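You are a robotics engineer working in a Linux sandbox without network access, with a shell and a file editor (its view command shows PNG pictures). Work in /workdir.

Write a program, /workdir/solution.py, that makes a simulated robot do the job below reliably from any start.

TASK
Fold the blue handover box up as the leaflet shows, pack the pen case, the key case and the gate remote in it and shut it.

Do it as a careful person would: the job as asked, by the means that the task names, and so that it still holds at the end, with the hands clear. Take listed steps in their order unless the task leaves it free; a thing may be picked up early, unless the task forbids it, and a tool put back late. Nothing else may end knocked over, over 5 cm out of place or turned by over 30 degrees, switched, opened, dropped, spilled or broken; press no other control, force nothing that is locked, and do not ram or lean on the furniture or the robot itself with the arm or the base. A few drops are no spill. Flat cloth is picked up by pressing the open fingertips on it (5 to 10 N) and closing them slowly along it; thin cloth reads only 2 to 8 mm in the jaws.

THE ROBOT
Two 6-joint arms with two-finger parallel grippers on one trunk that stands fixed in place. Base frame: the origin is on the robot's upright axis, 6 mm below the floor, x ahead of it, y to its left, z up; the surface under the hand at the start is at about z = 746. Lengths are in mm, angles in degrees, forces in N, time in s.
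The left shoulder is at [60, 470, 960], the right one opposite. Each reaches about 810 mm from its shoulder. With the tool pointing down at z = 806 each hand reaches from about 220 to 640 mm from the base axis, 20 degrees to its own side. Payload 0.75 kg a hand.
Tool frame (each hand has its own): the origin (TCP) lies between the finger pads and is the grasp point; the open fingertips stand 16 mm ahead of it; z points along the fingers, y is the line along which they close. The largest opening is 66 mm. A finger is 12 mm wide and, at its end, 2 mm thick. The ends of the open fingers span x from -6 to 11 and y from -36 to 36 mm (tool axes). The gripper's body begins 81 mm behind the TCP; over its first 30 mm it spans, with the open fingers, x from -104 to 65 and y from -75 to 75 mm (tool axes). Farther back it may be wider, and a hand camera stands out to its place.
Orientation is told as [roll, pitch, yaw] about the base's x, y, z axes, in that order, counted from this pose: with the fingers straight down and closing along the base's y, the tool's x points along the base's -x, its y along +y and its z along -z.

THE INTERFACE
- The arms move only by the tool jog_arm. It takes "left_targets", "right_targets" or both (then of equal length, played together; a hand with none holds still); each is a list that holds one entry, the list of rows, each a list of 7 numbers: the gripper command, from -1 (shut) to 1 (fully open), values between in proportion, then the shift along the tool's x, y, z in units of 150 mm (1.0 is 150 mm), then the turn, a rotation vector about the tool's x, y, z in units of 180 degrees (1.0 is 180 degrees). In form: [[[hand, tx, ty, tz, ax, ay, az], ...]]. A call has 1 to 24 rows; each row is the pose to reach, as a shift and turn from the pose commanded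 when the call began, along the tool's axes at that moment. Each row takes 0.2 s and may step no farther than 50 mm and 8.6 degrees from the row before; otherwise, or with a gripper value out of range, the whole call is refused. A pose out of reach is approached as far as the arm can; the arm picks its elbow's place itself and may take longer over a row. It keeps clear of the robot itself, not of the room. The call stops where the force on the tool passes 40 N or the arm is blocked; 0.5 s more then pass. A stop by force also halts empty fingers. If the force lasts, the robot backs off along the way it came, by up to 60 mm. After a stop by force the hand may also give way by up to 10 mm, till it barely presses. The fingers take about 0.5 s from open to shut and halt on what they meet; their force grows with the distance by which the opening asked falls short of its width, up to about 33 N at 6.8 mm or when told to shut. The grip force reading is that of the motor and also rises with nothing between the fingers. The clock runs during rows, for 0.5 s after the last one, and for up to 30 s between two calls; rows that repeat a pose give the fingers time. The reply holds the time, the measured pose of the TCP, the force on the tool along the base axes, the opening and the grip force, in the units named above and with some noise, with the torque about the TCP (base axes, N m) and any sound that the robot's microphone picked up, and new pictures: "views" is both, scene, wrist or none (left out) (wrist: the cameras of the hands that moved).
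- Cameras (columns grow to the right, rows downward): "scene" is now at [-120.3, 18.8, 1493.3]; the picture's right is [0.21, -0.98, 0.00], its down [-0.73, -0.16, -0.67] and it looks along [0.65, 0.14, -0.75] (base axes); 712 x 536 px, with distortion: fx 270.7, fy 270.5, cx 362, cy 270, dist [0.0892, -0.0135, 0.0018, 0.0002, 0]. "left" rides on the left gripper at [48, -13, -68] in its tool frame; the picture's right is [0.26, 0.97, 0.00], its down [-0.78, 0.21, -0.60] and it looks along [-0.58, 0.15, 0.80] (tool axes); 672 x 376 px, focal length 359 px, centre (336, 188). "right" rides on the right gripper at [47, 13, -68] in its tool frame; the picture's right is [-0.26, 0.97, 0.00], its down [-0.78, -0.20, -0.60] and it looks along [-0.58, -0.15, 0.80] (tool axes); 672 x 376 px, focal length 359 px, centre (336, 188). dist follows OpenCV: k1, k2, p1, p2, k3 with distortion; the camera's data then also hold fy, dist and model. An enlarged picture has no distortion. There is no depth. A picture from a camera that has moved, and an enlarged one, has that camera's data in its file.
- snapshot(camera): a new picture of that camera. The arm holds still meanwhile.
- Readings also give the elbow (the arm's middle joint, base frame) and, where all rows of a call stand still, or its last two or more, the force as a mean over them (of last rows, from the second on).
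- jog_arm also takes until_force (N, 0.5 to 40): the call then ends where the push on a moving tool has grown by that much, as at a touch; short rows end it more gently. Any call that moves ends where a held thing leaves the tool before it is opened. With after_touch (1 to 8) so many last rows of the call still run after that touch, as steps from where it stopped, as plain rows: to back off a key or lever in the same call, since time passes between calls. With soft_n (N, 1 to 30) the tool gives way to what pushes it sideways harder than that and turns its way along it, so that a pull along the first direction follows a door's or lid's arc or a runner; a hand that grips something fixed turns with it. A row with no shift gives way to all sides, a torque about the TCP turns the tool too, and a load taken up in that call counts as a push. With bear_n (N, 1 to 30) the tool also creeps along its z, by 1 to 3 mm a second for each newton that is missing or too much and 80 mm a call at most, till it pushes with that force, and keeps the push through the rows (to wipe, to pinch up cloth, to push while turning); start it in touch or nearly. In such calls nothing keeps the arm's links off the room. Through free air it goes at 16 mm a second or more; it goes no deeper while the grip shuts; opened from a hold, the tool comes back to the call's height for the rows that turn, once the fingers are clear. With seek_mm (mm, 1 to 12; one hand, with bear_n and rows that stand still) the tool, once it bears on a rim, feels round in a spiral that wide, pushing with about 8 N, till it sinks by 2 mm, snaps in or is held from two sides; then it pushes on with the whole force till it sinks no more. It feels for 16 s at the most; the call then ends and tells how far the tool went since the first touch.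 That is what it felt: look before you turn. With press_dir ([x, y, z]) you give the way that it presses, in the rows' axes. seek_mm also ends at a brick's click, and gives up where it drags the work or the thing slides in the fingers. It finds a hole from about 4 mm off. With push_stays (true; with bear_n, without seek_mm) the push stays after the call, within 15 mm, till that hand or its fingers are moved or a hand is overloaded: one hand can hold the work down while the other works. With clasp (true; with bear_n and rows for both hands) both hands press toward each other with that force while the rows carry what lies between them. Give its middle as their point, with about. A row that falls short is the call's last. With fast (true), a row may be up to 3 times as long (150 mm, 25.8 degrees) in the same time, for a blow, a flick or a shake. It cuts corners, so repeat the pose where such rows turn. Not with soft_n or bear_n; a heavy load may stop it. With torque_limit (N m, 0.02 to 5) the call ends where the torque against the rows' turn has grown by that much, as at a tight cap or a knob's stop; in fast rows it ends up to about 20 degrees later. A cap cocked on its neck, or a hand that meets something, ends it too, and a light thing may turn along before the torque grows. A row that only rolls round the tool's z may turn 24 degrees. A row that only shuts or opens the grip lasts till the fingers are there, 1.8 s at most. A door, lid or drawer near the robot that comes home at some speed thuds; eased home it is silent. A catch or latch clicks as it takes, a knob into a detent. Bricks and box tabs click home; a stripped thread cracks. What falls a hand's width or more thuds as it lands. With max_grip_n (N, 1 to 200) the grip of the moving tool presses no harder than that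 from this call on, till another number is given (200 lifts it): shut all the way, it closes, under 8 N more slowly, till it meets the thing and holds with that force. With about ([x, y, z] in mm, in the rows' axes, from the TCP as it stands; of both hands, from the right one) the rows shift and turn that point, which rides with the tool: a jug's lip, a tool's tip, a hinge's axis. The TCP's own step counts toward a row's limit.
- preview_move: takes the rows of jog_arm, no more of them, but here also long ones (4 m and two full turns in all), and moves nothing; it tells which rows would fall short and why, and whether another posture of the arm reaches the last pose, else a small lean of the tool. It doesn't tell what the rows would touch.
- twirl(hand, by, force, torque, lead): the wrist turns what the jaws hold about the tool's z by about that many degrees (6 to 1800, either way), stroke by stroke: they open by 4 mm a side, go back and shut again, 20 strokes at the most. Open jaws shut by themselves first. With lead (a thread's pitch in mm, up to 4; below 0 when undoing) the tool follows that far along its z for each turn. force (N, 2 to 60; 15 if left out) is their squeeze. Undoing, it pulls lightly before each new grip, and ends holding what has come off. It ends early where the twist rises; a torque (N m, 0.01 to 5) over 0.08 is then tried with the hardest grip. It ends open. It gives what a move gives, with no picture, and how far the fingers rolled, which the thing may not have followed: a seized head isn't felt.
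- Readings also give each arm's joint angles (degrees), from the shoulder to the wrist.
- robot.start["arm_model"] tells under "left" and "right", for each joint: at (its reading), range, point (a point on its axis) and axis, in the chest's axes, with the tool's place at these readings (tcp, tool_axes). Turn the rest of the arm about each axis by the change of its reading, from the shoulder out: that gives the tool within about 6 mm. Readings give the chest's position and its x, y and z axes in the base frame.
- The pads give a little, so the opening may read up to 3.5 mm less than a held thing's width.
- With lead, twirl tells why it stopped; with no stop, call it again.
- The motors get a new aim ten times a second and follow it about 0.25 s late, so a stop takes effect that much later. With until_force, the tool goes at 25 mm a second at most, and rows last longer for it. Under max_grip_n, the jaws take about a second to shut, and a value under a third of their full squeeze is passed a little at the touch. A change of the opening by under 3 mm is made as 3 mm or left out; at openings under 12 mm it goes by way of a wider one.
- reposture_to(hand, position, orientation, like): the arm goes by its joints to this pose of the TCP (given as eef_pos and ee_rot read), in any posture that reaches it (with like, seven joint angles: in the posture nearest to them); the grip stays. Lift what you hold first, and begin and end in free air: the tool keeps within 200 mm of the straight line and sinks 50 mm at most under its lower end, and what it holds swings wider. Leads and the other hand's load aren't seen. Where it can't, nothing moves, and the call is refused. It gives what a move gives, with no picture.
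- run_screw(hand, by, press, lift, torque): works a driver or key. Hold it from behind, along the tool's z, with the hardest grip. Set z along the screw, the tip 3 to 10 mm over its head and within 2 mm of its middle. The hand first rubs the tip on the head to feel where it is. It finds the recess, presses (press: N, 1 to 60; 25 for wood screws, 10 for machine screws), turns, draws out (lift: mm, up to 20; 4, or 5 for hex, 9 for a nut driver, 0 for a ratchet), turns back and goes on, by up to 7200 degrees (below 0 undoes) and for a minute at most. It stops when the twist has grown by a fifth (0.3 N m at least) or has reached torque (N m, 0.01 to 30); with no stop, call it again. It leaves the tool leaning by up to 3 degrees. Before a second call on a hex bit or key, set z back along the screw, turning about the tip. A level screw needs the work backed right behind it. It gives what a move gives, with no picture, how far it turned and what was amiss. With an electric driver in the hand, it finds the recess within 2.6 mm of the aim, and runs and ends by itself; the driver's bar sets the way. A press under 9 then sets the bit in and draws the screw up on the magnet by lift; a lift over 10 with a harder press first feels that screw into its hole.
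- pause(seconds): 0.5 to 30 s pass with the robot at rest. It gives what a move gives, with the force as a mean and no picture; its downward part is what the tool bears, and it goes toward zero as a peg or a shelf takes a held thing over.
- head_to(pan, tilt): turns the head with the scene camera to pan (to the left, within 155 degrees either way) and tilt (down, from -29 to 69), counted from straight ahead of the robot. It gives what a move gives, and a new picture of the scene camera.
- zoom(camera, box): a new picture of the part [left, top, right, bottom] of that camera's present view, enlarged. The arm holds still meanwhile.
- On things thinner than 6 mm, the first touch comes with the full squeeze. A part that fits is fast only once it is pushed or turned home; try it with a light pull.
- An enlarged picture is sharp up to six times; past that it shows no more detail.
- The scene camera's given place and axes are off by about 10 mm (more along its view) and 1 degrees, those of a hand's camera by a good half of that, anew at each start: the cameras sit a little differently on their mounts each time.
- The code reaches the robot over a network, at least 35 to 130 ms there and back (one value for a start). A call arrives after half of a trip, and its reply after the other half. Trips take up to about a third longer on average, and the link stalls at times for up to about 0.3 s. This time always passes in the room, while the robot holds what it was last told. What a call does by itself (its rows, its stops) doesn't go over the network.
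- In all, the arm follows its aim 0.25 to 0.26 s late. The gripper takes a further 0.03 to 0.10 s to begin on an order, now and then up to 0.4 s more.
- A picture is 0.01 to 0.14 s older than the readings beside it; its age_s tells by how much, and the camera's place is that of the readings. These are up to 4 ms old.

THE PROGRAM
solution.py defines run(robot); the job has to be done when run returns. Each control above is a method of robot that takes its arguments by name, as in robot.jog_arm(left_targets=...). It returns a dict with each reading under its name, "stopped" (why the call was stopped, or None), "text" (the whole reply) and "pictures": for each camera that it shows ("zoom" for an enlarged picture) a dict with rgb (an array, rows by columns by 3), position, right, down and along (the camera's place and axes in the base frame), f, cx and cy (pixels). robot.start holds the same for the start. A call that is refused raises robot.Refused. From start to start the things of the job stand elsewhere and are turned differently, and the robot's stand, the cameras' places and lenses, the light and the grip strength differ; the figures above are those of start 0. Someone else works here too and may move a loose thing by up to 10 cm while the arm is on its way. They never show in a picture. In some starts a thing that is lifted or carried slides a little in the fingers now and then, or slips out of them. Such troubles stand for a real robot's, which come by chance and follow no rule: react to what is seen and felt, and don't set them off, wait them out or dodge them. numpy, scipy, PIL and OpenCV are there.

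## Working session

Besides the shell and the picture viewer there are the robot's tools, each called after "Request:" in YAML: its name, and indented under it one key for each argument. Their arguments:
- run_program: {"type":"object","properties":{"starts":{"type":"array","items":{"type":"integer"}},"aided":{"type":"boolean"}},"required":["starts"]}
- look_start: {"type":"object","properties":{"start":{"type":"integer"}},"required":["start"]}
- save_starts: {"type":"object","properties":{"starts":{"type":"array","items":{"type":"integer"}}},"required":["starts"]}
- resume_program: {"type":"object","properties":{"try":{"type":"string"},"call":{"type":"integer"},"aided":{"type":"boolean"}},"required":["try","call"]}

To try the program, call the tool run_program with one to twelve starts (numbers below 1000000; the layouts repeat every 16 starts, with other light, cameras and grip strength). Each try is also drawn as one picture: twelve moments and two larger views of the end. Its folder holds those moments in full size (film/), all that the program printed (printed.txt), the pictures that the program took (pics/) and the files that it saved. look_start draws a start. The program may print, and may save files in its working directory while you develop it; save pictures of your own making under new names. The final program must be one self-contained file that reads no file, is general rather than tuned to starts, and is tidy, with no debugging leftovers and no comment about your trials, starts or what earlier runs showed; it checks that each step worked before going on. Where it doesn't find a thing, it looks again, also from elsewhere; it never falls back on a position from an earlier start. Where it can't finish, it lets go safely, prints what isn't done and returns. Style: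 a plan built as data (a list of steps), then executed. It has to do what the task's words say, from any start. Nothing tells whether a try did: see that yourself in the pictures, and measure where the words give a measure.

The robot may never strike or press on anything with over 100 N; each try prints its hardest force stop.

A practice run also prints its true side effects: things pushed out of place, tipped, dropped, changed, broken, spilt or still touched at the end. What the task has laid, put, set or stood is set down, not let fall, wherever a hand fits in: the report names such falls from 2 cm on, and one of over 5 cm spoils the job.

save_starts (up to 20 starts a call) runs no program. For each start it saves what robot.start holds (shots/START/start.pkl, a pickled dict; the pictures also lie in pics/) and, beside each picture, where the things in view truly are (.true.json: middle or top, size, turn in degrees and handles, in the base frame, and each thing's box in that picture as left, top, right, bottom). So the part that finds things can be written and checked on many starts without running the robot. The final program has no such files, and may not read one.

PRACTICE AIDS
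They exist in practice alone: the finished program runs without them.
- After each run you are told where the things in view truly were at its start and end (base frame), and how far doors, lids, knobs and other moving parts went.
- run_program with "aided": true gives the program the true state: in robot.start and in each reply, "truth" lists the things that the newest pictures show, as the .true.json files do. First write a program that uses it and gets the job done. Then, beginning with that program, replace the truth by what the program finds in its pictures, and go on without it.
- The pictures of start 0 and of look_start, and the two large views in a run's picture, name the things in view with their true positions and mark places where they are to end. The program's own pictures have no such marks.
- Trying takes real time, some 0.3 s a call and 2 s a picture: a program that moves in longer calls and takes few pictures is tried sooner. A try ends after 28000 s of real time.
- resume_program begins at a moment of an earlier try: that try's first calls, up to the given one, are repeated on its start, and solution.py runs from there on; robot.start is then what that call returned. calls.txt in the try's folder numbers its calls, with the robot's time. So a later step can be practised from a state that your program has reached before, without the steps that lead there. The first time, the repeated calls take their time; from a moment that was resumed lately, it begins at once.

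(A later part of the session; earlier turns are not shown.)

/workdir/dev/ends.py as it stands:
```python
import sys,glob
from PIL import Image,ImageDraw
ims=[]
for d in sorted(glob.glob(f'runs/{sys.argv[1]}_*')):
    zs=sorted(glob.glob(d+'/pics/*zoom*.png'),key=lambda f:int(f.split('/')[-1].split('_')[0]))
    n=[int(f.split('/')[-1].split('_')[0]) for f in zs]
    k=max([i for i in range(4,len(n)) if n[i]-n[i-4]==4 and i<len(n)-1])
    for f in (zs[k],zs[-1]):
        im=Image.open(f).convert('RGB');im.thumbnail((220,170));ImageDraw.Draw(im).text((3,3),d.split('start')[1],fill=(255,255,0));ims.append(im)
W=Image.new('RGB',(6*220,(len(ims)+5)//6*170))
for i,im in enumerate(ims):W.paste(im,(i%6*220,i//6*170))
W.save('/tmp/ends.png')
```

Request:
run_program:
  starts: [255,271,287,252,249,241,242,246,248,250,253,303]

```text
start 255: the program ran to its end; ended at 1869 s after 794 calls; force stops 0; side effects: none; picture: runs/114_start255/film.png
truly, at the start (base frame, mm): blue handover box middle [354.0, 232.0, 747.0], turned -18.0 degrees; pen case middle [461.0, -88.0, 760.0], turned -63.0 degrees; blue handover box inside top [355.0, 233.0, 748.0], turned -18.0 degrees; key case middle [335.0, -120.0, 760.0], turned -60.0 degrees; gate remote middle [412.0, -133.0, 759.0], turned -72.0 degrees; handover goods tray middle [403.0, -115.0, 750.0], turned -65.0 degrees; blue handover box inner wall middle [305.0, 77.0, 747.0], turned to -0.0 degrees (shut 90.0, open 0.0); blue handover box back wall middle [386.0, 331.0, 747.0], turned to -0.0 degrees (shut 90.0, open 0.0); blue handover box right side middle [468.0, 195.0, 747.0], turned to 0.0 degrees (shut 90.0, open 0.0); blue handover box right back ear middle [500.0, 294.0, 747.0],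 turned to 0.0 degrees (shut 90.0, open 0.0); blue handover box wall top middle [314.0, 104.0, 747.0], turned to -0.0 degrees (shut 90.0, open 0.0); blue handover box right front ear middle [436.0, 95.0, 747.0], turned to -0.0 degrees (shut 90.0, open 0.0); blue handover box front wall middle [322.0, 132.0, 747.0], turned to -0.0 degrees (shut 90.0, open 0.0); blue handover box lid middle [417.0, 426.0, 747.0], turned to 0.0 degrees (shut 90.0, open 0.0); blue handover box left side middle [240.0, 268.0, 747.0], turned to 0.0 degrees (shut 90.0, open 0.0); blue handover box left back ear middle [272.0, 367.0, 747.0], turned to 0.0 degrees (shut 90.0, open 0.0)
truly, at the end (base frame, mm): blue handover box middle [366.0, 79.0, 747.0], turned 18.0 degrees; key case middle [336.0, 46.0, 758.0], turned 18.0 degrees; gate remote middle [419.0, 69.0, 757.0], turned -163.0 degrees
truly, parts that move: blue handover box inner wall turns from 90 (shut) to 0 (open) degrees: -0 at the start, -0 to 103.8 on the way, 86 at the end; blue handover box back wall turns from 90 (shut) to 0 (open) degrees: -0 at the start, -0.2 to 90.5 on the way, 87.7 at the end; blue handover box right side turns from 90 (shut) to 0 (open) degrees: 0 at the start, 0 to 144.7 on the way, 89.7 at the end; blue handover box right back ear turns from 90 (shut) to 0 (open) degrees: 0 at the start, -19.7 to 148.6 on the way, 89.5 at the end; blue handover box wall top turns from 90 (shut) to 0 (open) degrees: -0 at the start, -0 to 96.6 on the way, 93.2 at the end; blue handover box right front ear turns from 90 (shut) to 0 (open) degrees: -0 at the start, -19.4 to 143.9 on the way, 89.6 at the end; blue handover box front wall turns from 90 (shut) to 0 (open) degrees: -0 at the start, -0 to 90.4 on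 the way, 89.5 at the end; blue handover box lid turns from 90 (shut) to 0 (open) degrees: 0 at the start, -3.2 to 94.9 on the way, 94.8 at the end
The box is folded, packed and shut.

start 271: the program ran to its end; ended at 1841 s after 845 calls; force stops 0; side effects: none; picture: runs/114_start271/film.png
truly, at the start (base frame, mm): blue handover box middle [354.0, 232.0, 739.0], turned -18.0 degrees; pen case middle [461.0, -88.0, 753.0], turned -63.0 degrees; blue handover box inside top [355.0, 233.0, 741.0], turned -18.0 degrees; key case middle [335.0, -120.0, 753.0], turned -60.0 degrees; gate remote middle [412.0, -133.0, 752.0], turned -72.0 degrees; handover goods tray middle [403.0, -115.0, 743.0], turned -65.0 degrees; blue handover box back wall middle [386.0, 331.0, 739.0], turned to -0.0 degrees (shut 90.0, open 0.0); blue handover box front wall middle [322.0, 132.0, 739.0], turned to -0.0 degrees (shut 90.0, open 0.0); blue handover box left side middle [240.0, 268.0, 739.0], turned to 0.0 degrees (shut 90.0, open 0.0); blue handover box right side middle [468.0, 195.0, 739.0], turned to 0.0 degrees (shut 90.0, open 0.0); blue handover box wall top middle [314.0, 104.0, 739.0], turned to -0.0 degrees (shut 90.0, open 0.0); blue handover box left back ear middle [272.0, 367.0, 739.0], turned to 0.0 degrees (shut 90.0, open 0.0); blue handover box left front ear middle [208.0, 168.0, 739.0], turned to -0.0 degrees (shut 90.0, open 0.0); blue handover box right back ear middle [500.0, 294.0, 739.0], turned to 0.0 degrees (shut 90.0, open 0.0); blue handover box inner wall middle [305.0, 77.0, 739.0], turned to -0.0 degrees (shut 90.0, open 0.0); blue handover box right front ear middle [436.0, 95.0, 739.0], turned to -0.0 degrees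 (shut 90.0, open 0.0)
truly, at the end (base frame, mm): blue handover box middle [338.0, 104.0, 739.0], turned 2.0 degrees; pen case middle [338.0, 137.0, 751.0], turned 3.0 degrees; blue handover box inside top [337.0, 106.0, 741.0], turned 2.0 degrees; key case middle [302.0, 81.0, 751.0], turned -178.0 degrees; gate remote middle [374.0, 83.0, 750.0], turned -178.0 degrees; blue handover box back wall middle [334.0, 184.0, 765.0], turned to 87.9 degrees (shut 90.0, open 0.0)
truly, parts that move: blue handover box back wall turns from 90 (shut) to 0 (open) degrees: -0 at the start, -0.3 to 90.5 on the way, 87.9 at the end; blue handover box front wall turns from 90 (shut) to 0 (open) degrees: -0 at the start, -0 to 90.4 on the way, 89.4 at the end; blue handover box left side turns from 90 (shut) to 0 (open) degrees: 0 at the start, 0 to 144.2 on the way, 89.7 at the end; blue handover box right side turns from 90 (shut) to 0 (open) degrees: 0 at the start, 0 to 144.1 on the way, 89.7 at the end; blue handover box wall top turns from 90 (shut) to 0 (open) degrees: -0 at the start, -0 to 96.4 on the way, 86.1 at the end; blue handover box left back ear turns from 90 (shut) to 0 (open) degrees: 0 at the start, -18.2 to 145.2 on the way, 89.5 at the end; blue handover box left front ear turns from 90 (shut) to 0 (open) degrees: -0 at the start, -18 to 144.3 on the way, 89.6 at the end; blue handover box right back ear turns from 90 (shut) to 0 (open) degrees: 0 at the start, -18.1 to 142.4 on the way, 89.5 at the end
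While trying to crease the front wall's top: the right arm was stopped
The box is folded, packed and shut.

start 287: the program ran to its end; ended at 1857 s after 851 calls; force stops 0; side effects: none; picture: runs/114_start287/film.png
truly, at the start (base frame, mm): blue handover box middle [354.0, 232.0, 743.0], turned -18.0 degrees; pen case middle [461.0, -88.0, 757.0], turned -63.0 degrees; blue handover box inside top [355.0, 233.0, 745.0], turned -18.0 degrees; key case middle [335.0, -120.0, 757.0], turned -60.0 degrees; gate remote middle [412.0, -133.0, 756.0], turned -72.0 degrees; blue handover box front wall middle [322.0, 132.0, 743.0], turned to -0.0 degrees (shut 90.0, open 0.0); blue handover box right side middle [468.0, 195.0, 743.0], turned to 0.0 degrees (shut 90.0, open 0.0); blue handover box wall top middle [314.0, 104.0, 743.0], turned to -0.0 degrees (shut 90.0, open 0.0); blue handover box right front ear middle [436.0, 95.0, 743.0], turned to -0.0 degrees (shut 90.0, open 0.0); blue handover box back wall middle [386.0, 331.0, 743.0], turned to -0.0 degrees (shut 90.0, open 0.0); blue handover box inner wall middle [305.0, 77.0, 743.0], turned to -0.0 degrees (shut 90.0, open 0.0); blue handover box left side middle [240.0, 268.0, 743.0], turned to 0.0 degrees (shut 90.0, open 0.0); handover goods tray middle [403.0, -115.0, 747.0], turned -65.0 degrees; blue handover box right back ear middle [500.0, 294.0, 743.0], turned to 0.0 degrees (shut 90.0, open 0.0); blue handover box left front ear middle [208.0, 168.0, 743.0], turned to -0.0 degrees (shut 90.0, open 0.0); blue handover box left back ear middle [272.0, 367.0, 743.0], turned to 0.0 degrees (shut 90.0, open 0.0)
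truly, at the end (base frame, mm): blue handover box middle [382.0, 76.0, 743.0], turned 21.0 degrees; pen case middle [374.0, 104.0, 755.0], turned 21.0 degrees; blue handover box inside top [382.0, 78.0, 745.0], turned 21.0 degrees; key case middle [357.0, 41.0, 755.0], turned -159.0 degrees; gate remote middle [434.0, 68.0, 754.0], turned -158.0 degrees
truly, parts that move: blue handover box front wall turns from 90 (shut) to 0 (open) degrees: -0 at the start, -0 to 90.4 on the way, 89.5 at the end; blue handover box right side turns from 90 (shut) to 0 (open) degrees: 0 at the start, 0 to 144.5 on the way, 89.6 at the end; blue handover box wall top turns from 90 (shut) to 0 (open) degrees: -0 at the start, -0 to 85.8 on the way, 85.7 at the end; blue handover box right front ear turns from 90 (shut) to 0 (open) degrees: -0 at the start, -18.8 to 141.9 on the way, 89.6 at the end; blue handover box back wall turns from 90 (shut) to 0 (open) degrees: -0 at the start, -0.4 to 90.5 on the way, 88.6 at the end; blue handover box inner wall turns from 90 (shut) to 0 (open) degrees: -0 at the start, -0 to 105.6 on the way, 93.5 at the end; blue handover box left side turns from 90 (shut) to 0 (open) degrees: 0 at the start, 0 to 145 on the way, 89.6 at the end; blue handover box right back ear turns from 90 (shut) to 0 (open) degrees: 0 at the start, -19.1 to 150.1 on the way, 89.5 at the end
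The box is folded, packed and shut.

start 252: the program ran to its end; ended at 1743 s after 783 calls; force stops 0; side effects: none; picture: runs/114_start252/film.png
truly, at the start (base frame, mm): blue handover box middle [351.0, 93.0, 743.0], turned 25.0 degrees; pen case middle [484.0, -251.0, 756.0], turned 86.0 degrees; blue handover box inside top [350.0, 95.0, 744.0], turned 25.0 degrees; key case middle [609.0, -288.0, 756.0], turned 89.0 degrees; gate remote middle [550.0, -237.0, 755.0], turned 77.0 degrees; blue handover box left side middle [242.0, 43.0, 743.0], turned to -0.0 degrees (shut 90.0, open 0.0); blue handover box left front ear middle [286.0, -52.0, 743.0], turned to -0.0 degrees (shut 90.0, open 0.0); handover goods tray middle [548.0, -257.0, 746.0], turned 84.0 degrees; blue handover box front wall middle [395.0, -2.0, 743.0], turned to -0.0 degrees (shut 90.0, open 0.0); blue handover box wall top middle [407.0, -28.0, 743.0], turned to -0.0 degrees (shut 90.0, open 0.0); blue handover box left back ear middle [199.0, 138.0, 743.0], turned to 0.0 degrees (shut 90.0, open 0.0); blue handover box back wall middle [308.0, 189.0, 743.0], turned to -0.0 degrees (shut 90.0, open 0.0); blue handover box inner wall middle [418.0, -54.0, 743.0], turned to -0.0 degrees (shut 90.0, open 0.0); blue handover box right side middle [460.0, 143.0, 743.0], turned to -0.0 degrees (shut 90.0, open 0.0); blue handover box right front ear middle [503.0, 47.0, 743.0], turned to -0.0 degrees (shut 90.0, open 0.0); blue handover box right back ear middle [417.0, 238.0, 743.0], turned to 0.0 degrees (shut 90.0, open 0.0)
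truly, at the end (base frame, mm): blue handover box middle [395.0, 41.0, 743.0], turned 21.0 degrees; pen case middle [387.0, 70.0, 754.0], turned 20.0 degrees; blue handover box inside top [394.0, 43.0, 744.0], turned 21.0 degrees; key case middle [369.0, 5.0, 754.0], turned 20.0 degrees; gate remote middle [450.0, 35.0, 753.0], turned 20.0 degrees
truly, parts that move: blue handover box left side turns from 90 (shut) to 0 (open) degrees: -0 at the start, -0 to 145.5 on the way, 89.7 at the end; blue handover box left front ear turns from 90 (shut) to 0 (open) degrees: -0 at the start, -21.3 to 143.5 on the way, 89.6 at the end; blue handover box front wall turns from 90 (shut) to 0 (open) degrees: -0 at the start, -0.1 to 90.4 on the way, 89.4 at the end; blue handover box wall top turns from 90 (shut) to 0 (open) degrees: -0 at the start, -0 to 95 on the way, 91.8 at the end; blue handover box left back ear turns from 90 (shut) to 0 (open) degrees: 0 at the start, -21.6 to 143.2 on the way, 89.5 at the end; blue handover box back wall turns from 90 (shut) to 0 (open) degrees: -0 at the start, -1.2 to 90.5 on the way, 88 at the end; blue handover box inner wall turns from 90 (shut) to 0 (open) degrees: -0 at the start, -0 to 106 on the way, 87.4 at the end; blue handover box right side turns from 90 (shut) to 0 (open) degrees: -0 at the start, -0 to 145.7 on the way, 89.7 at the end
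The box is folded, packed and shut.

start 249: the program ran to its end; ended at 1720 s after 754 calls; force stops 0; side effects: none; picture: runs/114_start249/film.png
truly, at the start (base frame, mm): blue handover box middle [368.0, 189.0, 742.0], turned 13.0 degrees; pen case middle [431.0, -178.0, 756.0], turned -95.0 degrees; blue handover box inside top [368.0, 190.0, 744.0], turned 13.0 degrees; key case middle [306.0, -138.0, 756.0], turned -92.0 degrees; gate remote middle [365.0, -191.0, 755.0], turned -104.0 degrees; handover goods tray middle [367.0, -171.0, 746.0], turned -97.0 degrees; blue handover box front wall middle [392.0, 87.0, 742.0], turned to -0.0 degrees (shut 90.0, open 0.0); blue handover box left front ear middle [276.0, 59.0, 742.0], turned to -0.0 degrees (shut 90.0, open 0.0); blue handover box left side middle [252.0, 161.0, 742.0], turned to 0.0 degrees (shut 90.0, open 0.0); blue handover box wall top middle [399.0, 59.0, 742.0], turned to -0.0 degrees (shut 90.0, open 0.0); blue handover box inner wall middle [405.0, 31.0, 742.0], turned to -0.0 degrees (shut 90.0, open 0.0); blue handover box back wall middle [344.0, 291.0, 742.0], turned to -0.0 degrees (shut 90.0, open 0.0); blue handover box left back ear middle [228.0, 262.0, 742.0], turned to 0.0 degrees (shut 90.0, open 0.0); blue handover box right front ear middle [509.0, 114.0, 742.0], turned to -0.0 degrees (shut 90.0, open 0.0); blue handover box right side middle [484.0, 216.0, 742.0], turned to 0.0 degrees (shut 90.0, open 0.0); blue handover box right back ear middle [460.0, 318.0, 742.0], turned to 0.0 degrees (shut 90.0, open 0.0)
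truly, at the end (base frame, mm): blue handover box middle [405.0, 49.0, 742.0], turned 22.0 degrees; blue handover box inside top [405.0, 51.0, 744.0], turned 22.0 degrees; key case middle [378.0, 13.0, 754.0], turned -159.0 degrees
truly, parts that move: blue handover box front wall turns from 90 (shut) to 0 (open) degrees: -0 at the start, -0 to 90.4 on the way, 89.5 at the end; blue handover box left front ear turns from 90 (shut) to 0 (open) degrees: -0 at the start, -17.3 to 145.1 on the way, 89.6 at the end; blue handover box left side turns from 90 (shut) to 0 (open) degrees: 0 at the start, 0 to 143.9 on the way, 89.6 at the end; blue handover box wall top turns from 90 (shut) to 0 (open) degrees: -0 at the start, -0 to 96.6 on the way, 92.9 at the end; blue handover box inner wall turns from 90 (shut) to 0 (open) degrees: -0 at the start, -0 to 104.6 on the way, 86.3 at the end; blue handover box back wall turns from 90 (shut) to 0 (open) degrees: -0 at the start, -2.9 to 90.5 on the way, 88.4 at the end; blue handover box left back ear turns from 90 (shut) to 0 (open) degrees: 0 at the start, -17.5 to 144.6 on the way, 89.5 at the end; blue handover box right front ear turns from 90 (shut) to 0 (open) degrees: -0 at the start, -19.4 to 144.3 on the way, 89.6 at the end
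The box is folded, packed and shut.

start 241: the program ran to its end; ended at 1769 s after 773 calls; force stops 1, the hardest at 40 N; side effects: none; picture: runs/114_start241/film.png
truly, at the start (base frame, mm): blue handover box middle [382.0, 140.0, 750.0], turned 18.0 degrees; pen case middle [518.0, -194.0, 764.0], turned -85.0 degrees; blue handover box inside top [382.0, 142.0, 752.0], turned 18.0 degrees; key case middle [389.0, -175.0, 764.0], turned -82.0 degrees; gate remote middle [455.0, -217.0, 763.0], turned -94.0 degrees; blue handover box left side middle [268.0, 104.0, 750.0], turned to 0.0 degrees (shut 90.0, open 0.0); blue handover box back wall middle [350.0, 240.0, 750.0], turned to -0.0 degrees (shut 90.0, open 0.0); blue handover box left back ear middle [237.0, 203.0, 750.0], turned to 0.0 degrees (shut 90.0, open 0.0); blue handover box front wall middle [414.0, 40.0, 750.0], turned to -0.0 degrees (shut 90.0, open 0.0); blue handover box left front ear middle [300.0, 4.0, 750.0], turned to -0.0 degrees (shut 90.0, open 0.0); blue handover box wall top middle [423.0, 13.0, 750.0], turned to -0.0 degrees (shut 90.0, open 0.0); blue handover box right side middle [496.0, 176.0, 750.0], turned to 0.0 degrees (shut 90.0, open 0.0); blue handover box inner wall middle [431.0, -15.0, 750.0], turned to -0.0 degrees (shut 90.0, open 0.0); blue handover box right back ear middle [465.0, 275.0, 750.0], turned to 0.0 degrees (shut 90.0, open 0.0); blue handover box right front ear middle [528.0, 76.0, 750.0], turned to -0.0 degrees (shut 90.0, open 0.0); blue handover box lid middle [320.0, 335.0, 750.0], turned to 0.0 degrees (shut 90.0, open 0.0)
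truly, at the end (base frame, mm): blue handover box middle [417.0, 42.0, 750.0], turned 21.0 degrees; pen case middle [409.0, 70.0, 762.0], turned -158.0 degrees; key case middle [392.0, 6.0, 762.0], turned -159.0 degrees
truly, parts that move: blue handover box left side turns from 90 (shut) to 0 (open) degrees: 0 at the start, 0 to 144.5 on the way, 89.7 at the end; blue handover box back wall turns from 90 (shut) to 0 (open) degrees: -0 at the start, -5.1 to 90.5 on the way, 87.7 at the end; blue handover box left back ear turns from 90 (shut) to 0 (open) degrees: 0 at the start, -19 to 144.9 on the way, 89.5 at the end; blue handover box front wall turns from 90 (shut) to 0 (open) degrees: -0 at the start, -0.1 to 90.4 on the way, 89.4 at the end; blue handover box left front ear turns from 90 (shut) to 0 (open) degrees: -0 at the start, -18.7 to 134.8 on the way, 89.6 at the end; blue handover box wall top turns from 90 (shut) to 0 (open) degrees: -0 at the start, -0 to 96.8 on the way, 91 at the end; blue handover box right side turns from 90 (shut) to 0 (open) degrees: 0 at the start, 0 to 144.7 on the way, 89.7 at the end; blue handover box inner wall turns from 90 (shut) to 0 (open) degrees: -0 at the start, -0 to 105.5 on the way, 88.2 at the end
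While trying to raise the second side: the left arm was stopped
The box is folded, packed and shut.

start 242: the program ran to its end; ended at 2181 s after 967 calls; force stops 1, the hardest at 40 N; side effects: none; picture: runs/114_start242/film.png
truly, at the start (base frame, mm): blue handover box middle [460.0, 181.0, 750.0], turned 14.0 degrees; pen case middle [471.0, -165.0, 763.0], turned -94.0 degrees; blue handover box inside top [459.0, 183.0, 751.0], turned 14.0 degrees; key case middle [346.0, -127.0, 763.0], turned -91.0 degrees; gate remote middle [405.0, -178.0, 762.0], turned -103.0 degrees; blue handover box left side middle [343.0, 153.0, 750.0], turned to 0.0 degrees (shut 90.0, open 0.0); blue handover box left back ear middle [319.0, 255.0, 750.0], turned to 0.0 degrees (shut 90.0, open 0.0); blue handover box left front ear middle [368.0, 51.0, 750.0], turned to -0.0 degrees (shut 90.0, open 0.0); blue handover box back wall middle [435.0, 283.0, 750.0], turned to -0.0 degrees (shut 90.0, open 0.0); blue handover box front wall middle [484.0, 79.0, 750.0], turned to -0.0 degrees (shut 90.0, open 0.0); blue handover box wall top middle [491.0, 51.0, 750.0], turned to -0.0 degrees (shut 90.0, open 0.0); handover goods tray middle [407.0, -158.0, 753.0], turned -96.0 degrees; blue handover box inner wall middle [498.0, 24.0, 750.0], turned to -0.0 degrees (shut 90.0, open 0.0); blue handover box left lid wing middle [305.0, 357.0, 750.0], turned to 0.0 degrees (shut 90.0, open 0.0); blue handover box right side middle [576.0, 209.0, 750.0], turned to 0.0 degrees (shut 90.0, open 0.0); blue handover box lid middle [412.0, 380.0, 750.0], turned to 0.0 degrees (shut 90.0, open 0.0)
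truly, at the end (base frame, mm): blue handover box middle [393.0, 116.0, 750.0], turned 22.0 degrees; pen case middle [471.0, -165.0, 763.0], turned -94.0 degrees; blue handover box inside top [393.0, 118.0, 752.0], turned 22.0 degrees; key case middle [346.0, -127.0, 763.0], turned -91.0 degrees; gate remote middle [405.0, -178.0, 762.0], turned -103.0 degrees; blue handover box lid flap middle [281.0, 393.0, 750.0], turned to 0.0 degrees (shut 90.0, open 0.0); blue handover box right lid wing middle [416.0, 349.0, 750.0], turned to 0.3 degrees (shut 90.0, open 0.0); blue handover box lid middle [317.0, 305.0, 750.0], turned to -0.0 degrees (shut 90.0, open 0.0); blue handover box left lid wing middle [214.0, 267.0, 750.0], turned to 0.1 degrees (shut 90.0, open 0.0)
truly, parts that move: blue handover box left side turns from 90 (shut) to 0 (open) degrees: 0 at the start, 0 to 143.8 on the way, 86 at the end; blue handover box left back ear turns from 90 (shut) to 0 (open) degrees: 0 at the start, -17.4 to 146.2 on the way, 86.2 at the end; blue handover box left front ear turns from 90 (shut) to 0 (open) degrees: -0 at the start, -17.1 to 147.4 on the way, 87.8 at the end; blue handover box back wall turns from 90 (shut) to 0 (open) degrees: -0 at the start, -0.3 to 0.4 on the way, -0 at the end; blue handover box front wall turns from 90 (shut) to 0 (open) degrees: -0 at the start, -0.1 to 91 on the way, 50.9 at the end; blue handover box wall top turns from 90 (shut) to 0 (open) degrees: -0 at the start, -0 to 91.5 on the way, 38.7 at the end; blue handover box inner wall turns from 90 (shut) to 0 (open) degrees: -0 at the start, -0 to 115.2 on the way, 68.6 at the end; blue handover box left lid wing turns from 90 (shut) to 0 (open) degrees: 0 at the start, 0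 to 0.1 on the way, 0.1 at the end
While trying to roll the inner wall over into its slots: the right hand missed the card
While letting go: the right arm was stopped
While trying to roll the inner wall over into its slots: the front wall has not locked
While trying to roll the inner wall over into its slots: the front wall has not locked
While trying to roll the inner wall over into its slots: the front wall has not locked
While trying to roll the inner wall over into its slots: the front wall has not locked
While trying to roll the inner wall over into its slots: the front wall has not locked
While trying to roll the inner wall over into its slots: the front wall has not locked
While trying to roll the inner wall over into its slots: the front wall has not locked
Not done: roll the inner wall over into its slots; square the left back ear; square the right back ear; raise the back wall; fold in the lid's left wing; crease the left wing well; fold in the lid's right wing; crease the right wing well; fold in the lid's flap; pack the pen case; pack the key case; pack the gate remote; draw nearer and pack what lay too far off; see that all three lie in the box; shut the lid

start 246: the program ran to its end; ended at 1354 s after 589 calls; force stops 0; side effects: none; picture: runs/114_start246/film.png
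truly, at the start (base frame, mm): blue handover box middle [450.0, 227.0, 741.0], turned 18.0 degrees; pen case middle [474.0, -79.0, 755.0], turned -84.0 degrees; blue handover box inside top [449.0, 229.0, 743.0], turned 18.0 degrees; key case middle [345.0, -62.0, 755.0], turned -81.0 degrees; gate remote middle [412.0, -103.0, 754.0], turned -93.0 degrees; handover goods tray middle [410.0, -83.0, 745.0], turned -86.0 degrees; blue handover box left front ear middle [367.0, 91.0, 741.0], turned to -0.0 degrees (shut 90.0, open 0.0); blue handover box back wall middle [418.0, 327.0, 741.0], turned to -0.0 degrees (shut 90.0, open 0.0); blue handover box left back ear middle [304.0, 290.0, 741.0], turned to 0.0 degrees (shut 90.0, open 0.0); blue handover box left side middle [336.0, 191.0, 741.0], turned to 0.0 degrees (shut 90.0, open 0.0); blue handover box inner wall middle [499.0, 73.0, 741.0], turned to -0.0 degrees (shut 90.0, open 0.0); blue handover box lid middle [388.0, 422.0, 741.0], turned to 0.0 degrees (shut 90.0, open 0.0); blue handover box right back ear middle [532.0, 362.0, 741.0], turned to 0.0 degrees (shut 90.0, open 0.0); blue handover box right side middle [564.0, 263.0, 741.0], turned to 0.0 degrees (shut 90.0, open 0.0); blue handover box front wall middle [481.0, 127.0, 741.0], turned to -0.0 degrees (shut 90.0, open 0.0); blue handover box wall top middle [490.0, 100.0, 741.0], turned to -0.0 degrees (shut 90.0, open 0.0)
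truly, at the end (base frame, mm): blue handover box middle [473.0, 74.0, 741.0], turned 0.0 degrees; pen case middle [466.0, -114.0, 755.0], turned -71.0 degrees; blue handover box inside top [473.0, 76.0, 743.0], turned 0.0 degrees; key case middle [347.0, -79.0, 755.0], turned -82.0 degrees; gate remote middle [414.0, -121.0, 754.0], turned -94.0 degrees; blue handover box lid flap middle [473.0, 341.0, 857.0], turned to -6.1 degrees (shut 90.0, open 0.0); blue handover box left lid wing middle [381.0, 251.0, 827.0], turned to 83.0 degrees (shut 90.0, open 0.0); blue handover box lid middle [473.0, 259.0, 809.0], turned to -1.2 degrees (shut 90.0, open 0.0)
truly, parts that move: blue handover box left front ear turns from 90 (shut) to 0 (open) degrees: -0 at the start, -19.9 to 135.9 on the way, 89.6 at the end; blue handover box back wall turns from 90 (shut) to 0 (open) degrees: -0 at the start, -0.5 to 81.4 on the way, 32.7 at the end; blue handover box left back ear turns from 90 (shut) to 0 (open) degrees: 0 at the start, -20.2 to 143.5 on the way, 85.4 at the end; blue handover box left side turns from 90 (shut) to 0 (open) degrees: 0 at the start, 0 to 144.9 on the way, 90 at the end; blue handover box inner wall turns from 90 (shut) to 0 (open) degrees: -0 at the start, -0 to 107.6 on the way, 93.3 at the end; blue handover box lid turns from 90 (shut) to 0 (open) degrees: 0 at the start, -3.4 to 13.1 on the way, -1.2 at the end; blue handover box right back ear turns from 90 (shut) to 0 (open) degrees: 0 at the start, -18.3 to 144.7 on the way, 85.9 at the end; blue handover box right side turns from 90 (shut) to 0 (open) degrees: 0 at the start, 0 to 144.2 on the way, 89.1 at the end
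While trying to crease the front wall's top: the right arm was stopped
While trying to crease the left wing well: the right arm was stopped
While trying to crease the left wing well: the right hand cannot get at the box
While trying to crease the left wing well: the right hand cannot get at the box
While trying to crease the left wing well: the right hand cannot get at the box
While trying to crease the left wing well: the right hand cannot get at the box
While trying to crease the left wing well: the right hand cannot get at the box
While trying to crease the left wing well: the right hand cannot get at the box
While trying to crease the left wing well: the right hand cannot get at the box
Not done: crease the left wing well; fold in the lid's right wing; crease the right wing well; fold in the lid's flap; pack the pen case; pack the key case; pack the gate remote; draw nearer and pack what lay too far off; see that all three lie in the box; shut the lid

start 248: the program ran to its end; ended at 1720 s after 769 calls; force stops 1, the hardest at 40 N; side effects: none; picture: runs/114_start248/film.png
truly, at the start (base frame, mm): blue handover box middle [443.0, 265.0, 747.0], turned -169.0 degrees; pen case middle [592.0, -143.0, 761.0], turned -79.0 degrees; blue handover box inside top [443.0, 263.0, 749.0], turned -169.0 degrees; key case middle [461.0, -139.0, 761.0], turned -76.0 degrees; gate remote middle [532.0, -173.0, 760.0], turned -88.0 degrees; blue handover box right back ear middle [345.0, 140.0, 747.0], turned to 0.0 degrees (shut 90.0, open 0.0); blue handover box right side middle [325.0, 242.0, 747.0], turned to 0.0 degrees (shut 90.0, open 0.0); blue handover box back wall middle [463.0, 162.0, 747.0], turned to -0.0 degrees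 (shut 90.0, open 0.0); blue handover box right lid wing middle [375.0, 40.0, 747.0], turned to 0.0 degrees (shut 90.0, open 0.0); blue handover box lid middle [481.0, 64.0, 747.0], turned to 0.0 degrees (shut 90.0, open 0.0); blue handover box right front ear middle [306.0, 345.0, 747.0], turned to -0.0 degrees (shut 90.0, open 0.0); blue handover box front wall middle [423.0, 367.0, 747.0], turned to -0.0 degrees (shut 90.0, open 0.0); blue handover box left back ear middle [580.0, 185.0, 747.0], turned to 0.0 degrees (shut 90.0, open 0.0); blue handover box left side middle [560.0, 287.0, 747.0], turned to 0.0 degrees (shut 90.0, open 0.0); blue handover box wall top middle [418.0, 396.0, 747.0], turned to -0.0 degrees (shut 90.0, open 0.0); blue handover box left lid wing middle [589.0, 81.0, 747.0], turned to 0.0 degrees (shut 90.0, open 0.0)
truly, at the end (base frame, mm): blue handover box middle [407.0, 16.0, 747.0], turned 22.0 degrees; blue handover box inside top [406.0, 17.0, 749.0], turned 22.0 degrees; key case middle [379.0, -23.0, 759.0], turned 22.0 degrees
truly, parts that move: blue handover box right back ear turns from 90 (shut) to 0 (open) degrees: 0 at the start, -18.1 to 152.9 on the way, 89.5 at the end; blue handover box right side turns from 90 (shut) to 0 (open) degrees: 0 at the start, 0 to 144.1 on the way, 89.7 at the end; blue handover box back wall turns from 90 (shut) to 0 (open) degrees: -0 at the start, -0.3 to 90.5 on the way, 87.7 at the end; blue handover box right lid wing turns from 90 (shut) to 0 (open) degrees: 0 at the start, -0.6 to 163.9 on the way, 97.1 at the end; blue handover box lid turns from 90 (shut) to 0 (open) degrees: 0 at the start, -4 to 94.9 on the way, 94.8 at the end; blue handover box right front ear turns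 from 90 (shut) to 0 (open) degrees: -0 at the start, -17.8 to 137.2 on the way, 89.6 at the end; blue handover box front wall turns from 90 (shut) to 0 (open) degrees: -0 at the start, -0.1 to 90.4 on the way, 89.4 at the end; blue handover box left back ear turns from 90 (shut) to 0 (open) degrees: 0 at the start, -21.3 to 146.6 on the way, 89.5 at the end
While trying to raise the first side: the left arm was stopped
The box is folded, packed and shut.

start 250: the program ran to its end; ended at 1662 s after 765 calls; force stops 1, the hardest at 40 N; side effects: none; picture: runs/114_start250/film.png
truly, at the start (base frame, mm): blue handover box middle [404.0, 202.0, 734.0], turned 51.0 degrees; pen case middle [583.0, -99.0, 747.0], turned -70.0 degrees; blue handover box inside top [403.0, 203.0, 735.0], turned 51.0 degrees; key case middle [454.0, -114.0, 747.0], turned -67.0 degrees; gate remote middle [528.0, -137.0, 746.0], turned -79.0 degrees; blue handover box left side middle [328.0, 109.0, 734.0], turned to 0.0 degrees (shut 90.0, open 0.0); blue handover box left back ear middle [248.0, 175.0, 734.0], turned to 0.0 degrees (shut 90.0, open 0.0); blue handover box back wall middle [322.0, 268.0, 734.0], turned to -0.0 degrees (shut 90.0, open 0.0); blue handover box left front ear middle [410.0, 43.0, 734.0], turned to -0.0 degrees (shut 90.0, open 0.0); blue handover box front wall middle [485.0, 136.0, 734.0], turned to -0.0 degrees (shut 90.0, open 0.0); blue handover box wall top middle [508.0, 117.0, 734.0], turned to -0.0 degrees (shut 90.0, open 0.0); blue handover box left lid wing middle [174.0, 248.0, 734.0], turned to 0.0 degrees (shut 90.0, open 0.0); blue handover box inner wall middle [530.0, 100.0, 734.0], turned to -0.0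 degrees (shut 90.0, open 0.0); blue handover box lid middle [245.0, 330.0, 734.0], turned to -0.0 degrees (shut 90.0, open 0.0); blue handover box right side middle [479.0, 295.0, 734.0], turned to -0.0 degrees (shut 90.0, open 0.0); handover goods tray middle [522.0, -118.0, 737.0], turned -72.0 degrees
truly, at the end (base frame, mm): blue handover box middle [424.0, 63.0, 734.0], turned 11.0 degrees; pen case middle [421.0, 91.0, 745.0], turned -170.0 degrees; blue handover box inside top [424.0, 65.0, 735.0], turned 11.0 degrees; key case middle [392.0, 29.0, 745.0], turned -171.0 degrees; gate remote middle [472.0, 47.0, 744.0], turned -170.0 degrees
truly, parts that move: blue handover box left side turns from 90 (shut) to 0 (open) degrees: 0 at the start, 0 to 144.6 on the way, 89.7 at the end; blue handover box left back ear turns from 90 (shut) to 0 (open) degrees: 0 at the start, -19.2 to 147.1 on the way, 89.5 at the end; blue handover box back wall turns from 90 (shut) to 0 (open) degrees: -0 at the start, -0.3 to 90.5 on the way, 87.7 at the end; blue handover box left front ear turns from 90 (shut) to 0 (open) degrees: -0 at the start, -18.9 to 135.3 on the way, 89.6 at the end; blue handover box front wall turns from 90 (shut) to 0 (open) degrees: -0 at the start, -0.1 to 90.4 on the way, 89.5 at the end; blue handover box wall top turns from 90 (shut) to 0 (open) degrees: -0 at the start, -0 to 96.9 on the way, 93.6 at the end; blue handover box left lid wing turns from 90 (shut) to 0 (open) degrees: 0 at the start, -2.6 to 162.3 on the way, 96.2 at the end; blue handover box inner wall turns from 90 (shut) to 0 (open) degrees: -0 at the start, -0 to 104.5 on the way, 85.6 at the end
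While trying to raise the second side: the left arm was stopped
The box is folded, packed and shut.

start 253: the program ran to its end; ended at 1770 s after 807 calls; force stops 1, the hardest at 40 N; side effects: none; picture: runs/114_start253/film.png
truly, at the start (base frame, mm): blue handover box middle [387.0, 195.0, 733.0], turned -12.0 degrees; pen case middle [330.0, -173.0, 747.0], turned 79.0 degrees; blue handover box inside top [387.0, 196.0, 735.0], turned -12.0 degrees; key case middle [450.0, -225.0, 747.0], turned 82.0 degrees; gate remote middle [397.0, -167.0, 746.0], turned 70.0 degrees; blue handover box front wall middle [365.0, 92.0, 733.0], turned to -0.0 degrees (shut 90.0, open 0.0); blue handover box wall top middle [360.0, 64.0, 733.0], turned to -0.0 degrees (shut 90.0, open 0.0); blue handover box inner wall middle [354.0, 36.0, 733.0], turned to -0.0 degrees (shut 90.0, open 0.0); handover goods tray middle [393.0, -187.0, 737.0], turned 77.0 degrees; blue handover box left front ear middle [248.0, 116.0, 733.0], turned to -0.0 degrees (shut 90.0, open 0.0); blue handover box left side middle [269.0, 219.0, 733.0], turned to -0.0 degrees (shut 90.0, open 0.0); blue handover box right front ear middle [482.0, 68.0, 733.0], turned to -0.0 degrees (shut 90.0, open 0.0); blue handover box right side middle [504.0, 171.0, 733.0], turned to 0.0 degrees (shut 90.0, open 0.0); blue handover box back wall middle [408.0, 297.0, 733.0], turned to -0.0 degrees (shut 90.0, open 0.0); blue handover box left back ear middle [291.0, 321.0, 733.0], turned to 0.0 degrees (shut 90.0, open 0.0); blue handover box right back ear middle [525.0, 273.0, 733.0], turned to 0.0 degrees (shut 90.0, open 0.0)
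truly, at the end (base frame, mm): blue handover box middle [402.0, 17.0, 733.0], turned -6.0 degrees; pen case middle [398.0, 49.0, 745.0], turned -5.0 degrees
truly, parts that move: blue handover box front wall turns from 90 (shut) to 0 (open) degrees: -0 at the start, -0.1 to 90.4 on the way, 89.4 at the end; blue handover box wall top turns from 90 (shut) to 0 (open) degrees: -0 at the start, -0 to 97.3 on the way, 90.2 at the end; blue handover box inner wall turns from 90 (shut) to 0 (open) degrees: -0 at the start, -0 to 108.6 on the way, 89 at the end; blue handover box left front ear turns from 90 (shut) to 0 (open) degrees: -0 at the start, -19.2 to 136.1 on the way, 89.6 at the end; blue handover box left side turns from 90 (shut) to 0 (open) degrees: -0 at the start, -0 to 144.7 on the way, 89.7 at the end; blue handover box right front ear turns from 90 (shut) to 0 (open) degrees: -0 at the start, -19.6 to 139.4 on the way, 89.6 at the end; blue handover box right side turns from 90 (shut) to 0 (open) degrees: 0 at the start, 0 to 144.8 on the way, 89.7 at the end; blue handover box back wall turns from 90 (shut) to 0 (open) degrees: -0 at the start, -0.5 to 90.5 on the way, 87.8 at the end
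While trying to raise the second side: the left arm was stopped
The box is folded, packed and shut.

start 303: the program ran to its end; ended at 1814 s after 805 calls; force stops 0; side effects: none; picture: runs/114_start303/film.png
truly, at the start (base frame, mm): blue handover box middle [354.0, 232.0, 750.0], turned -18.0 degrees; pen case middle [461.0, -88.0, 763.0], turned -63.0 degrees; blue handover box inside top [355.0, 233.0, 751.0], turned -18.0 degrees; key case middle [335.0, -120.0, 763.0], turned -60.0 degrees; gate remote middle [412.0, -133.0, 762.0], turned -72.0 degrees; handover goods tray middle [403.0, -115.0, 753.0], turned -65.0 degrees; blue handover box inner wall middle [305.0, 77.0, 750.0], turned to -0.0 degrees (shut 90.0, open 0.0); blue handover box back wall middle [386.0, 331.0, 750.0], turned to -0.0 degrees (shut 90.0, open 0.0); blue handover box left side middle [240.0, 268.0, 750.0], turned to 0.0 degrees (shut 90.0, open 0.0); blue handover box front wall middle [322.0, 132.0, 750.0], turned to -0.0 degrees (shut 90.0, open 0.0); blue handover box right side middle [468.0, 195.0, 750.0], turned to 0.0 degrees (shut 90.0, open 0.0); blue handover box wall top middle [314.0, 104.0, 750.0], turned to -0.0 degrees (shut 90.0, open 0.0); blue handover box left back ear middle [272.0, 367.0, 750.0], turned to 0.0 degrees (shut 90.0, open 0.0); blue handover box left front ear middle [208.0, 168.0, 750.0], turned to -0.0 degrees (shut 90.0, open 0.0); blue handover box right front ear middle [436.0, 95.0, 750.0], turned to -0.0 degrees (shut 90.0, open 0.0); blue handover box right back ear middle [500.0, 294.0, 750.0], turned to 0.0 degrees (shut 90.0, open 0.0)
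truly, at the end (base frame, mm): blue handover box middle [386.0, 97.0, 750.0], turned 13.0 degrees; pen case middle [377.0, 124.0, 761.0], turned 12.0 degrees; blue handover box inside top [385.0, 99.0, 751.0], turned 13.0 degrees; key case middle [355.0, 66.0, 761.0], turned -168.0 degrees; gate remote middle [438.0, 85.0, 760.0], turned -168.0 degrees
truly, parts that move: blue handover box inner wall turns from 90 (shut) to 0 (open) degrees: -0 at the start, -0 to 108 on the way, 87.1 at the end; blue handover box back wall turns from 90 (shut) to 0 (open) degrees: -0 at the start, -0.5 to 90.5 on the way, 87.7 at the end; blue handover box left side turns from 90 (shut) to 0 (open) degrees: 0 at the start, 0 to 144.3 on the way, 89.7 at the end; blue handover box front wall turns from 90 (shut) to 0 (open) degrees: -0 at the start, -0.1 to 90.4 on the way, 89.4 at the end; blue handover box right side turns from 90 (shut) to 0 (open) degrees: 0 at the start, 0 to 144.6 on the way, 90.3 at the end; blue handover box wall top turns from 90 (shut) to 0 (open) degrees: -0 at the start, -0 to 97.4 on the way, 92.1 at the end; blue handover box left back ear turns from 90 (shut) to 0 (open) degrees: 0 at the start, -18.7 to 144.5 on the way, 89.5 at the end; blue handover box left front ear turns from 90 (shut) to 0 (open) degrees: -0 at the start, -18.4 to 132.4 on the way, 89.6 at the end
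The box is folded, packed and shut.
```

```bash
cd /workdir && ls && python3 dev/ends.py 114 && ls runs | grep ^114
```

```text
__pycache__
dev
final_v1.py
final_v2.py
final_v3.py
final_v4.py
pics
runs
shots
solution.py
src
src_ctx10
src_ctx11
src_ctx12
src_ctx13
src_ctx14
src_ctx15
src_ctx16
src_ctx17
src_ctx7
src_ctx8
src_ctx9
start0Traceback (most recent call last):
  File "/workdir/dev/ends.py", line 7, in <module>
    k=max([i for i in range(4,len(n)) if n[i]-n[i-4]==4 and i<len(n)-1])
ValueError: max() iterable argument is empty
```

View /tmp/ends.png

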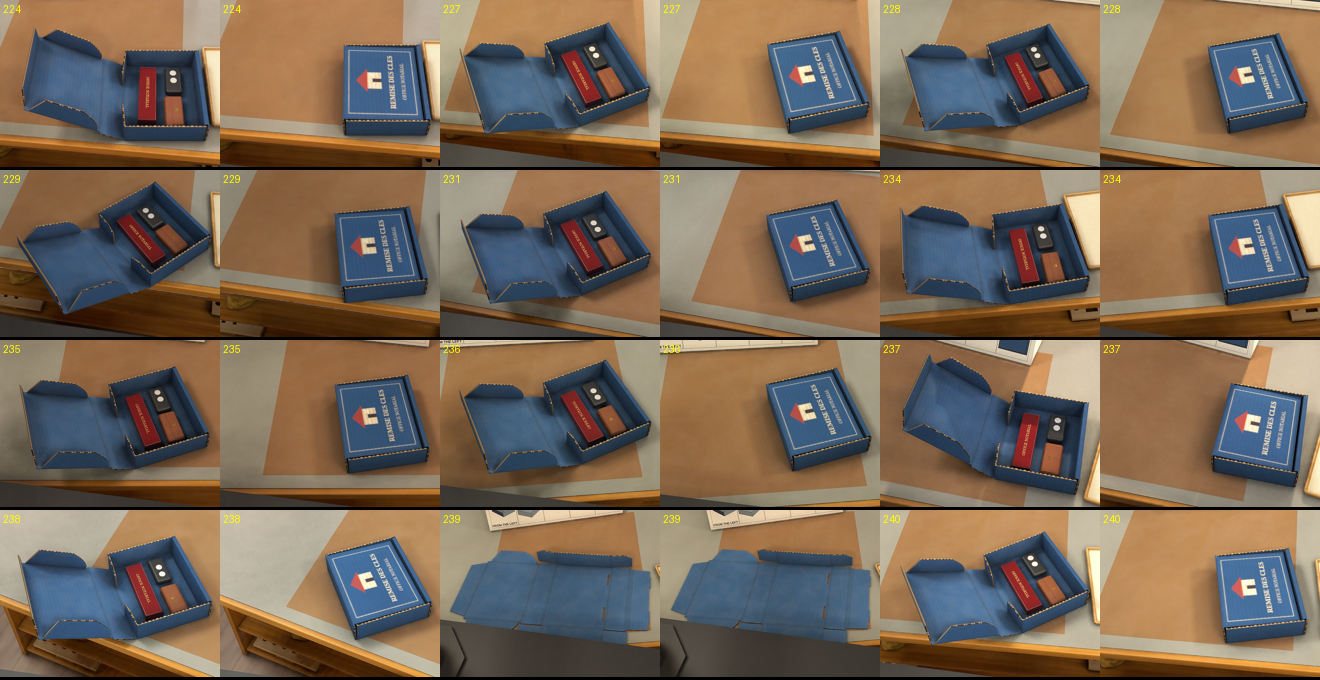

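```bash
cd /workdir && cat dev/ends.py; ls runs | grep ^114; ls runs/114_start242 runs/114_start242/pics | head -120
```

```text
import sys,glob
from PIL import Image,ImageDraw
ims=[]
for d in sorted(glob.glob(f'runs/{sys.argv[1]}_*')):
    zs=sorted(glob.glob(d+'/pics/*zoom*.png'),key=lambda f:int(f.split('/')[-1].split('_')[0]))
    n=[int(f.split('/')[-1].split('_')[0]) for f in zs]
    k=max([i for i in range(4,len(n)) if n[i]-n[i-4]==4 and i<len(n)-1])
    for f in (zs[k],zs[-1]):
        im=Image.open(f).convert('RGB');im.thumbnail((220,170));ImageDraw.Draw(im).text((3,3),d.split('start')[1],fill=(255,255,0));ims.append(im)
W=Image.new('RGB',(6*220,(len(ims)+5)//6*170))
for i,im in enumerate(ims):W.paste(im,(i%6*220,i//6*170))
W.save('/tmp/ends.png')
114_start241
114_start242
114_start246
114_start248
114_start249
114_start250
114_start252
114_start253
114_start255
114_start271
114_start287
114_start303
runs/114_start242:
calls.txt
film
film.png
pics
printed.txt
solution.py

runs/114_start242/pics:
000_left.json
000_left.png
000_right.json
000_right.png
000_scene.json
000_scene.png
009_scene.json
009_scene.png
010_scene.json
010_scene.png
011_zoom.json
011_zoom.png
012_zoom.json
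012_zoom.png
013_zoom.json
013_zoom.png
015_left.json
015_left.png
018_left.json
018_left.png
020_left.json
020_left.png
023_left.json
023_left.png
026_left.json
026_left.png
028_left.json
028_left.png
031_left.json
031_left.png
035_zoom.json
035_zoom.png
036_zoom.json
036_zoom.png
040_right.json
040_right.png
043_right.json
043_right.png
045_right.json
045_right.png
048_right.json
048_right.png
050_right.json
050_right.png
053_right.json
053_right.png
056_right.json
056_right.png
060_zoom.json
060_zoom.png
061_zoom.json
061_zoom.png
062_zoom.json
062_zoom.png
065_zoom.json
065_zoom.png
084_zoom.json
084_zoom.png
098_zoom.json
098_zoom.png
110_zoom.json
110_zoom.png
114_zoom.json
114_zoom.png
126_zoom.json
126_zoom.png
127_zoom.json
127_zoom.png
131_zoom.json
131_zoom.png
140_zoom.json
140_zoom.png
142_zoom.json
142_zoom.png
159_zoom.json
159_zoom.png
160_zoom.json
160_zoom.png
173_zoom.json
173_zoom.png
175_zoom.json
175_zoom.png
196_zoom.json
196_zoom.png
208_zoom.json
208_zoom.png
222_zoom.json
222_zoom.png
233_zoom.json
233_zoom.png
245_zoom.json
245_zoom.png
255_zoom.json
255_zoom.png
256_zoom.json
256_zoom.png
258_zoom.json
258_zoom.png
273_zoom.json
273_zoom.png
274_zoom.json
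274_zoom.png
277_zoom.json
277_zoom.png
286_zoom.json
286_zoom.png
289_zoom.json
289_zoom.png
291_zoom.json
291_zoom.png
300_zoom.json
```

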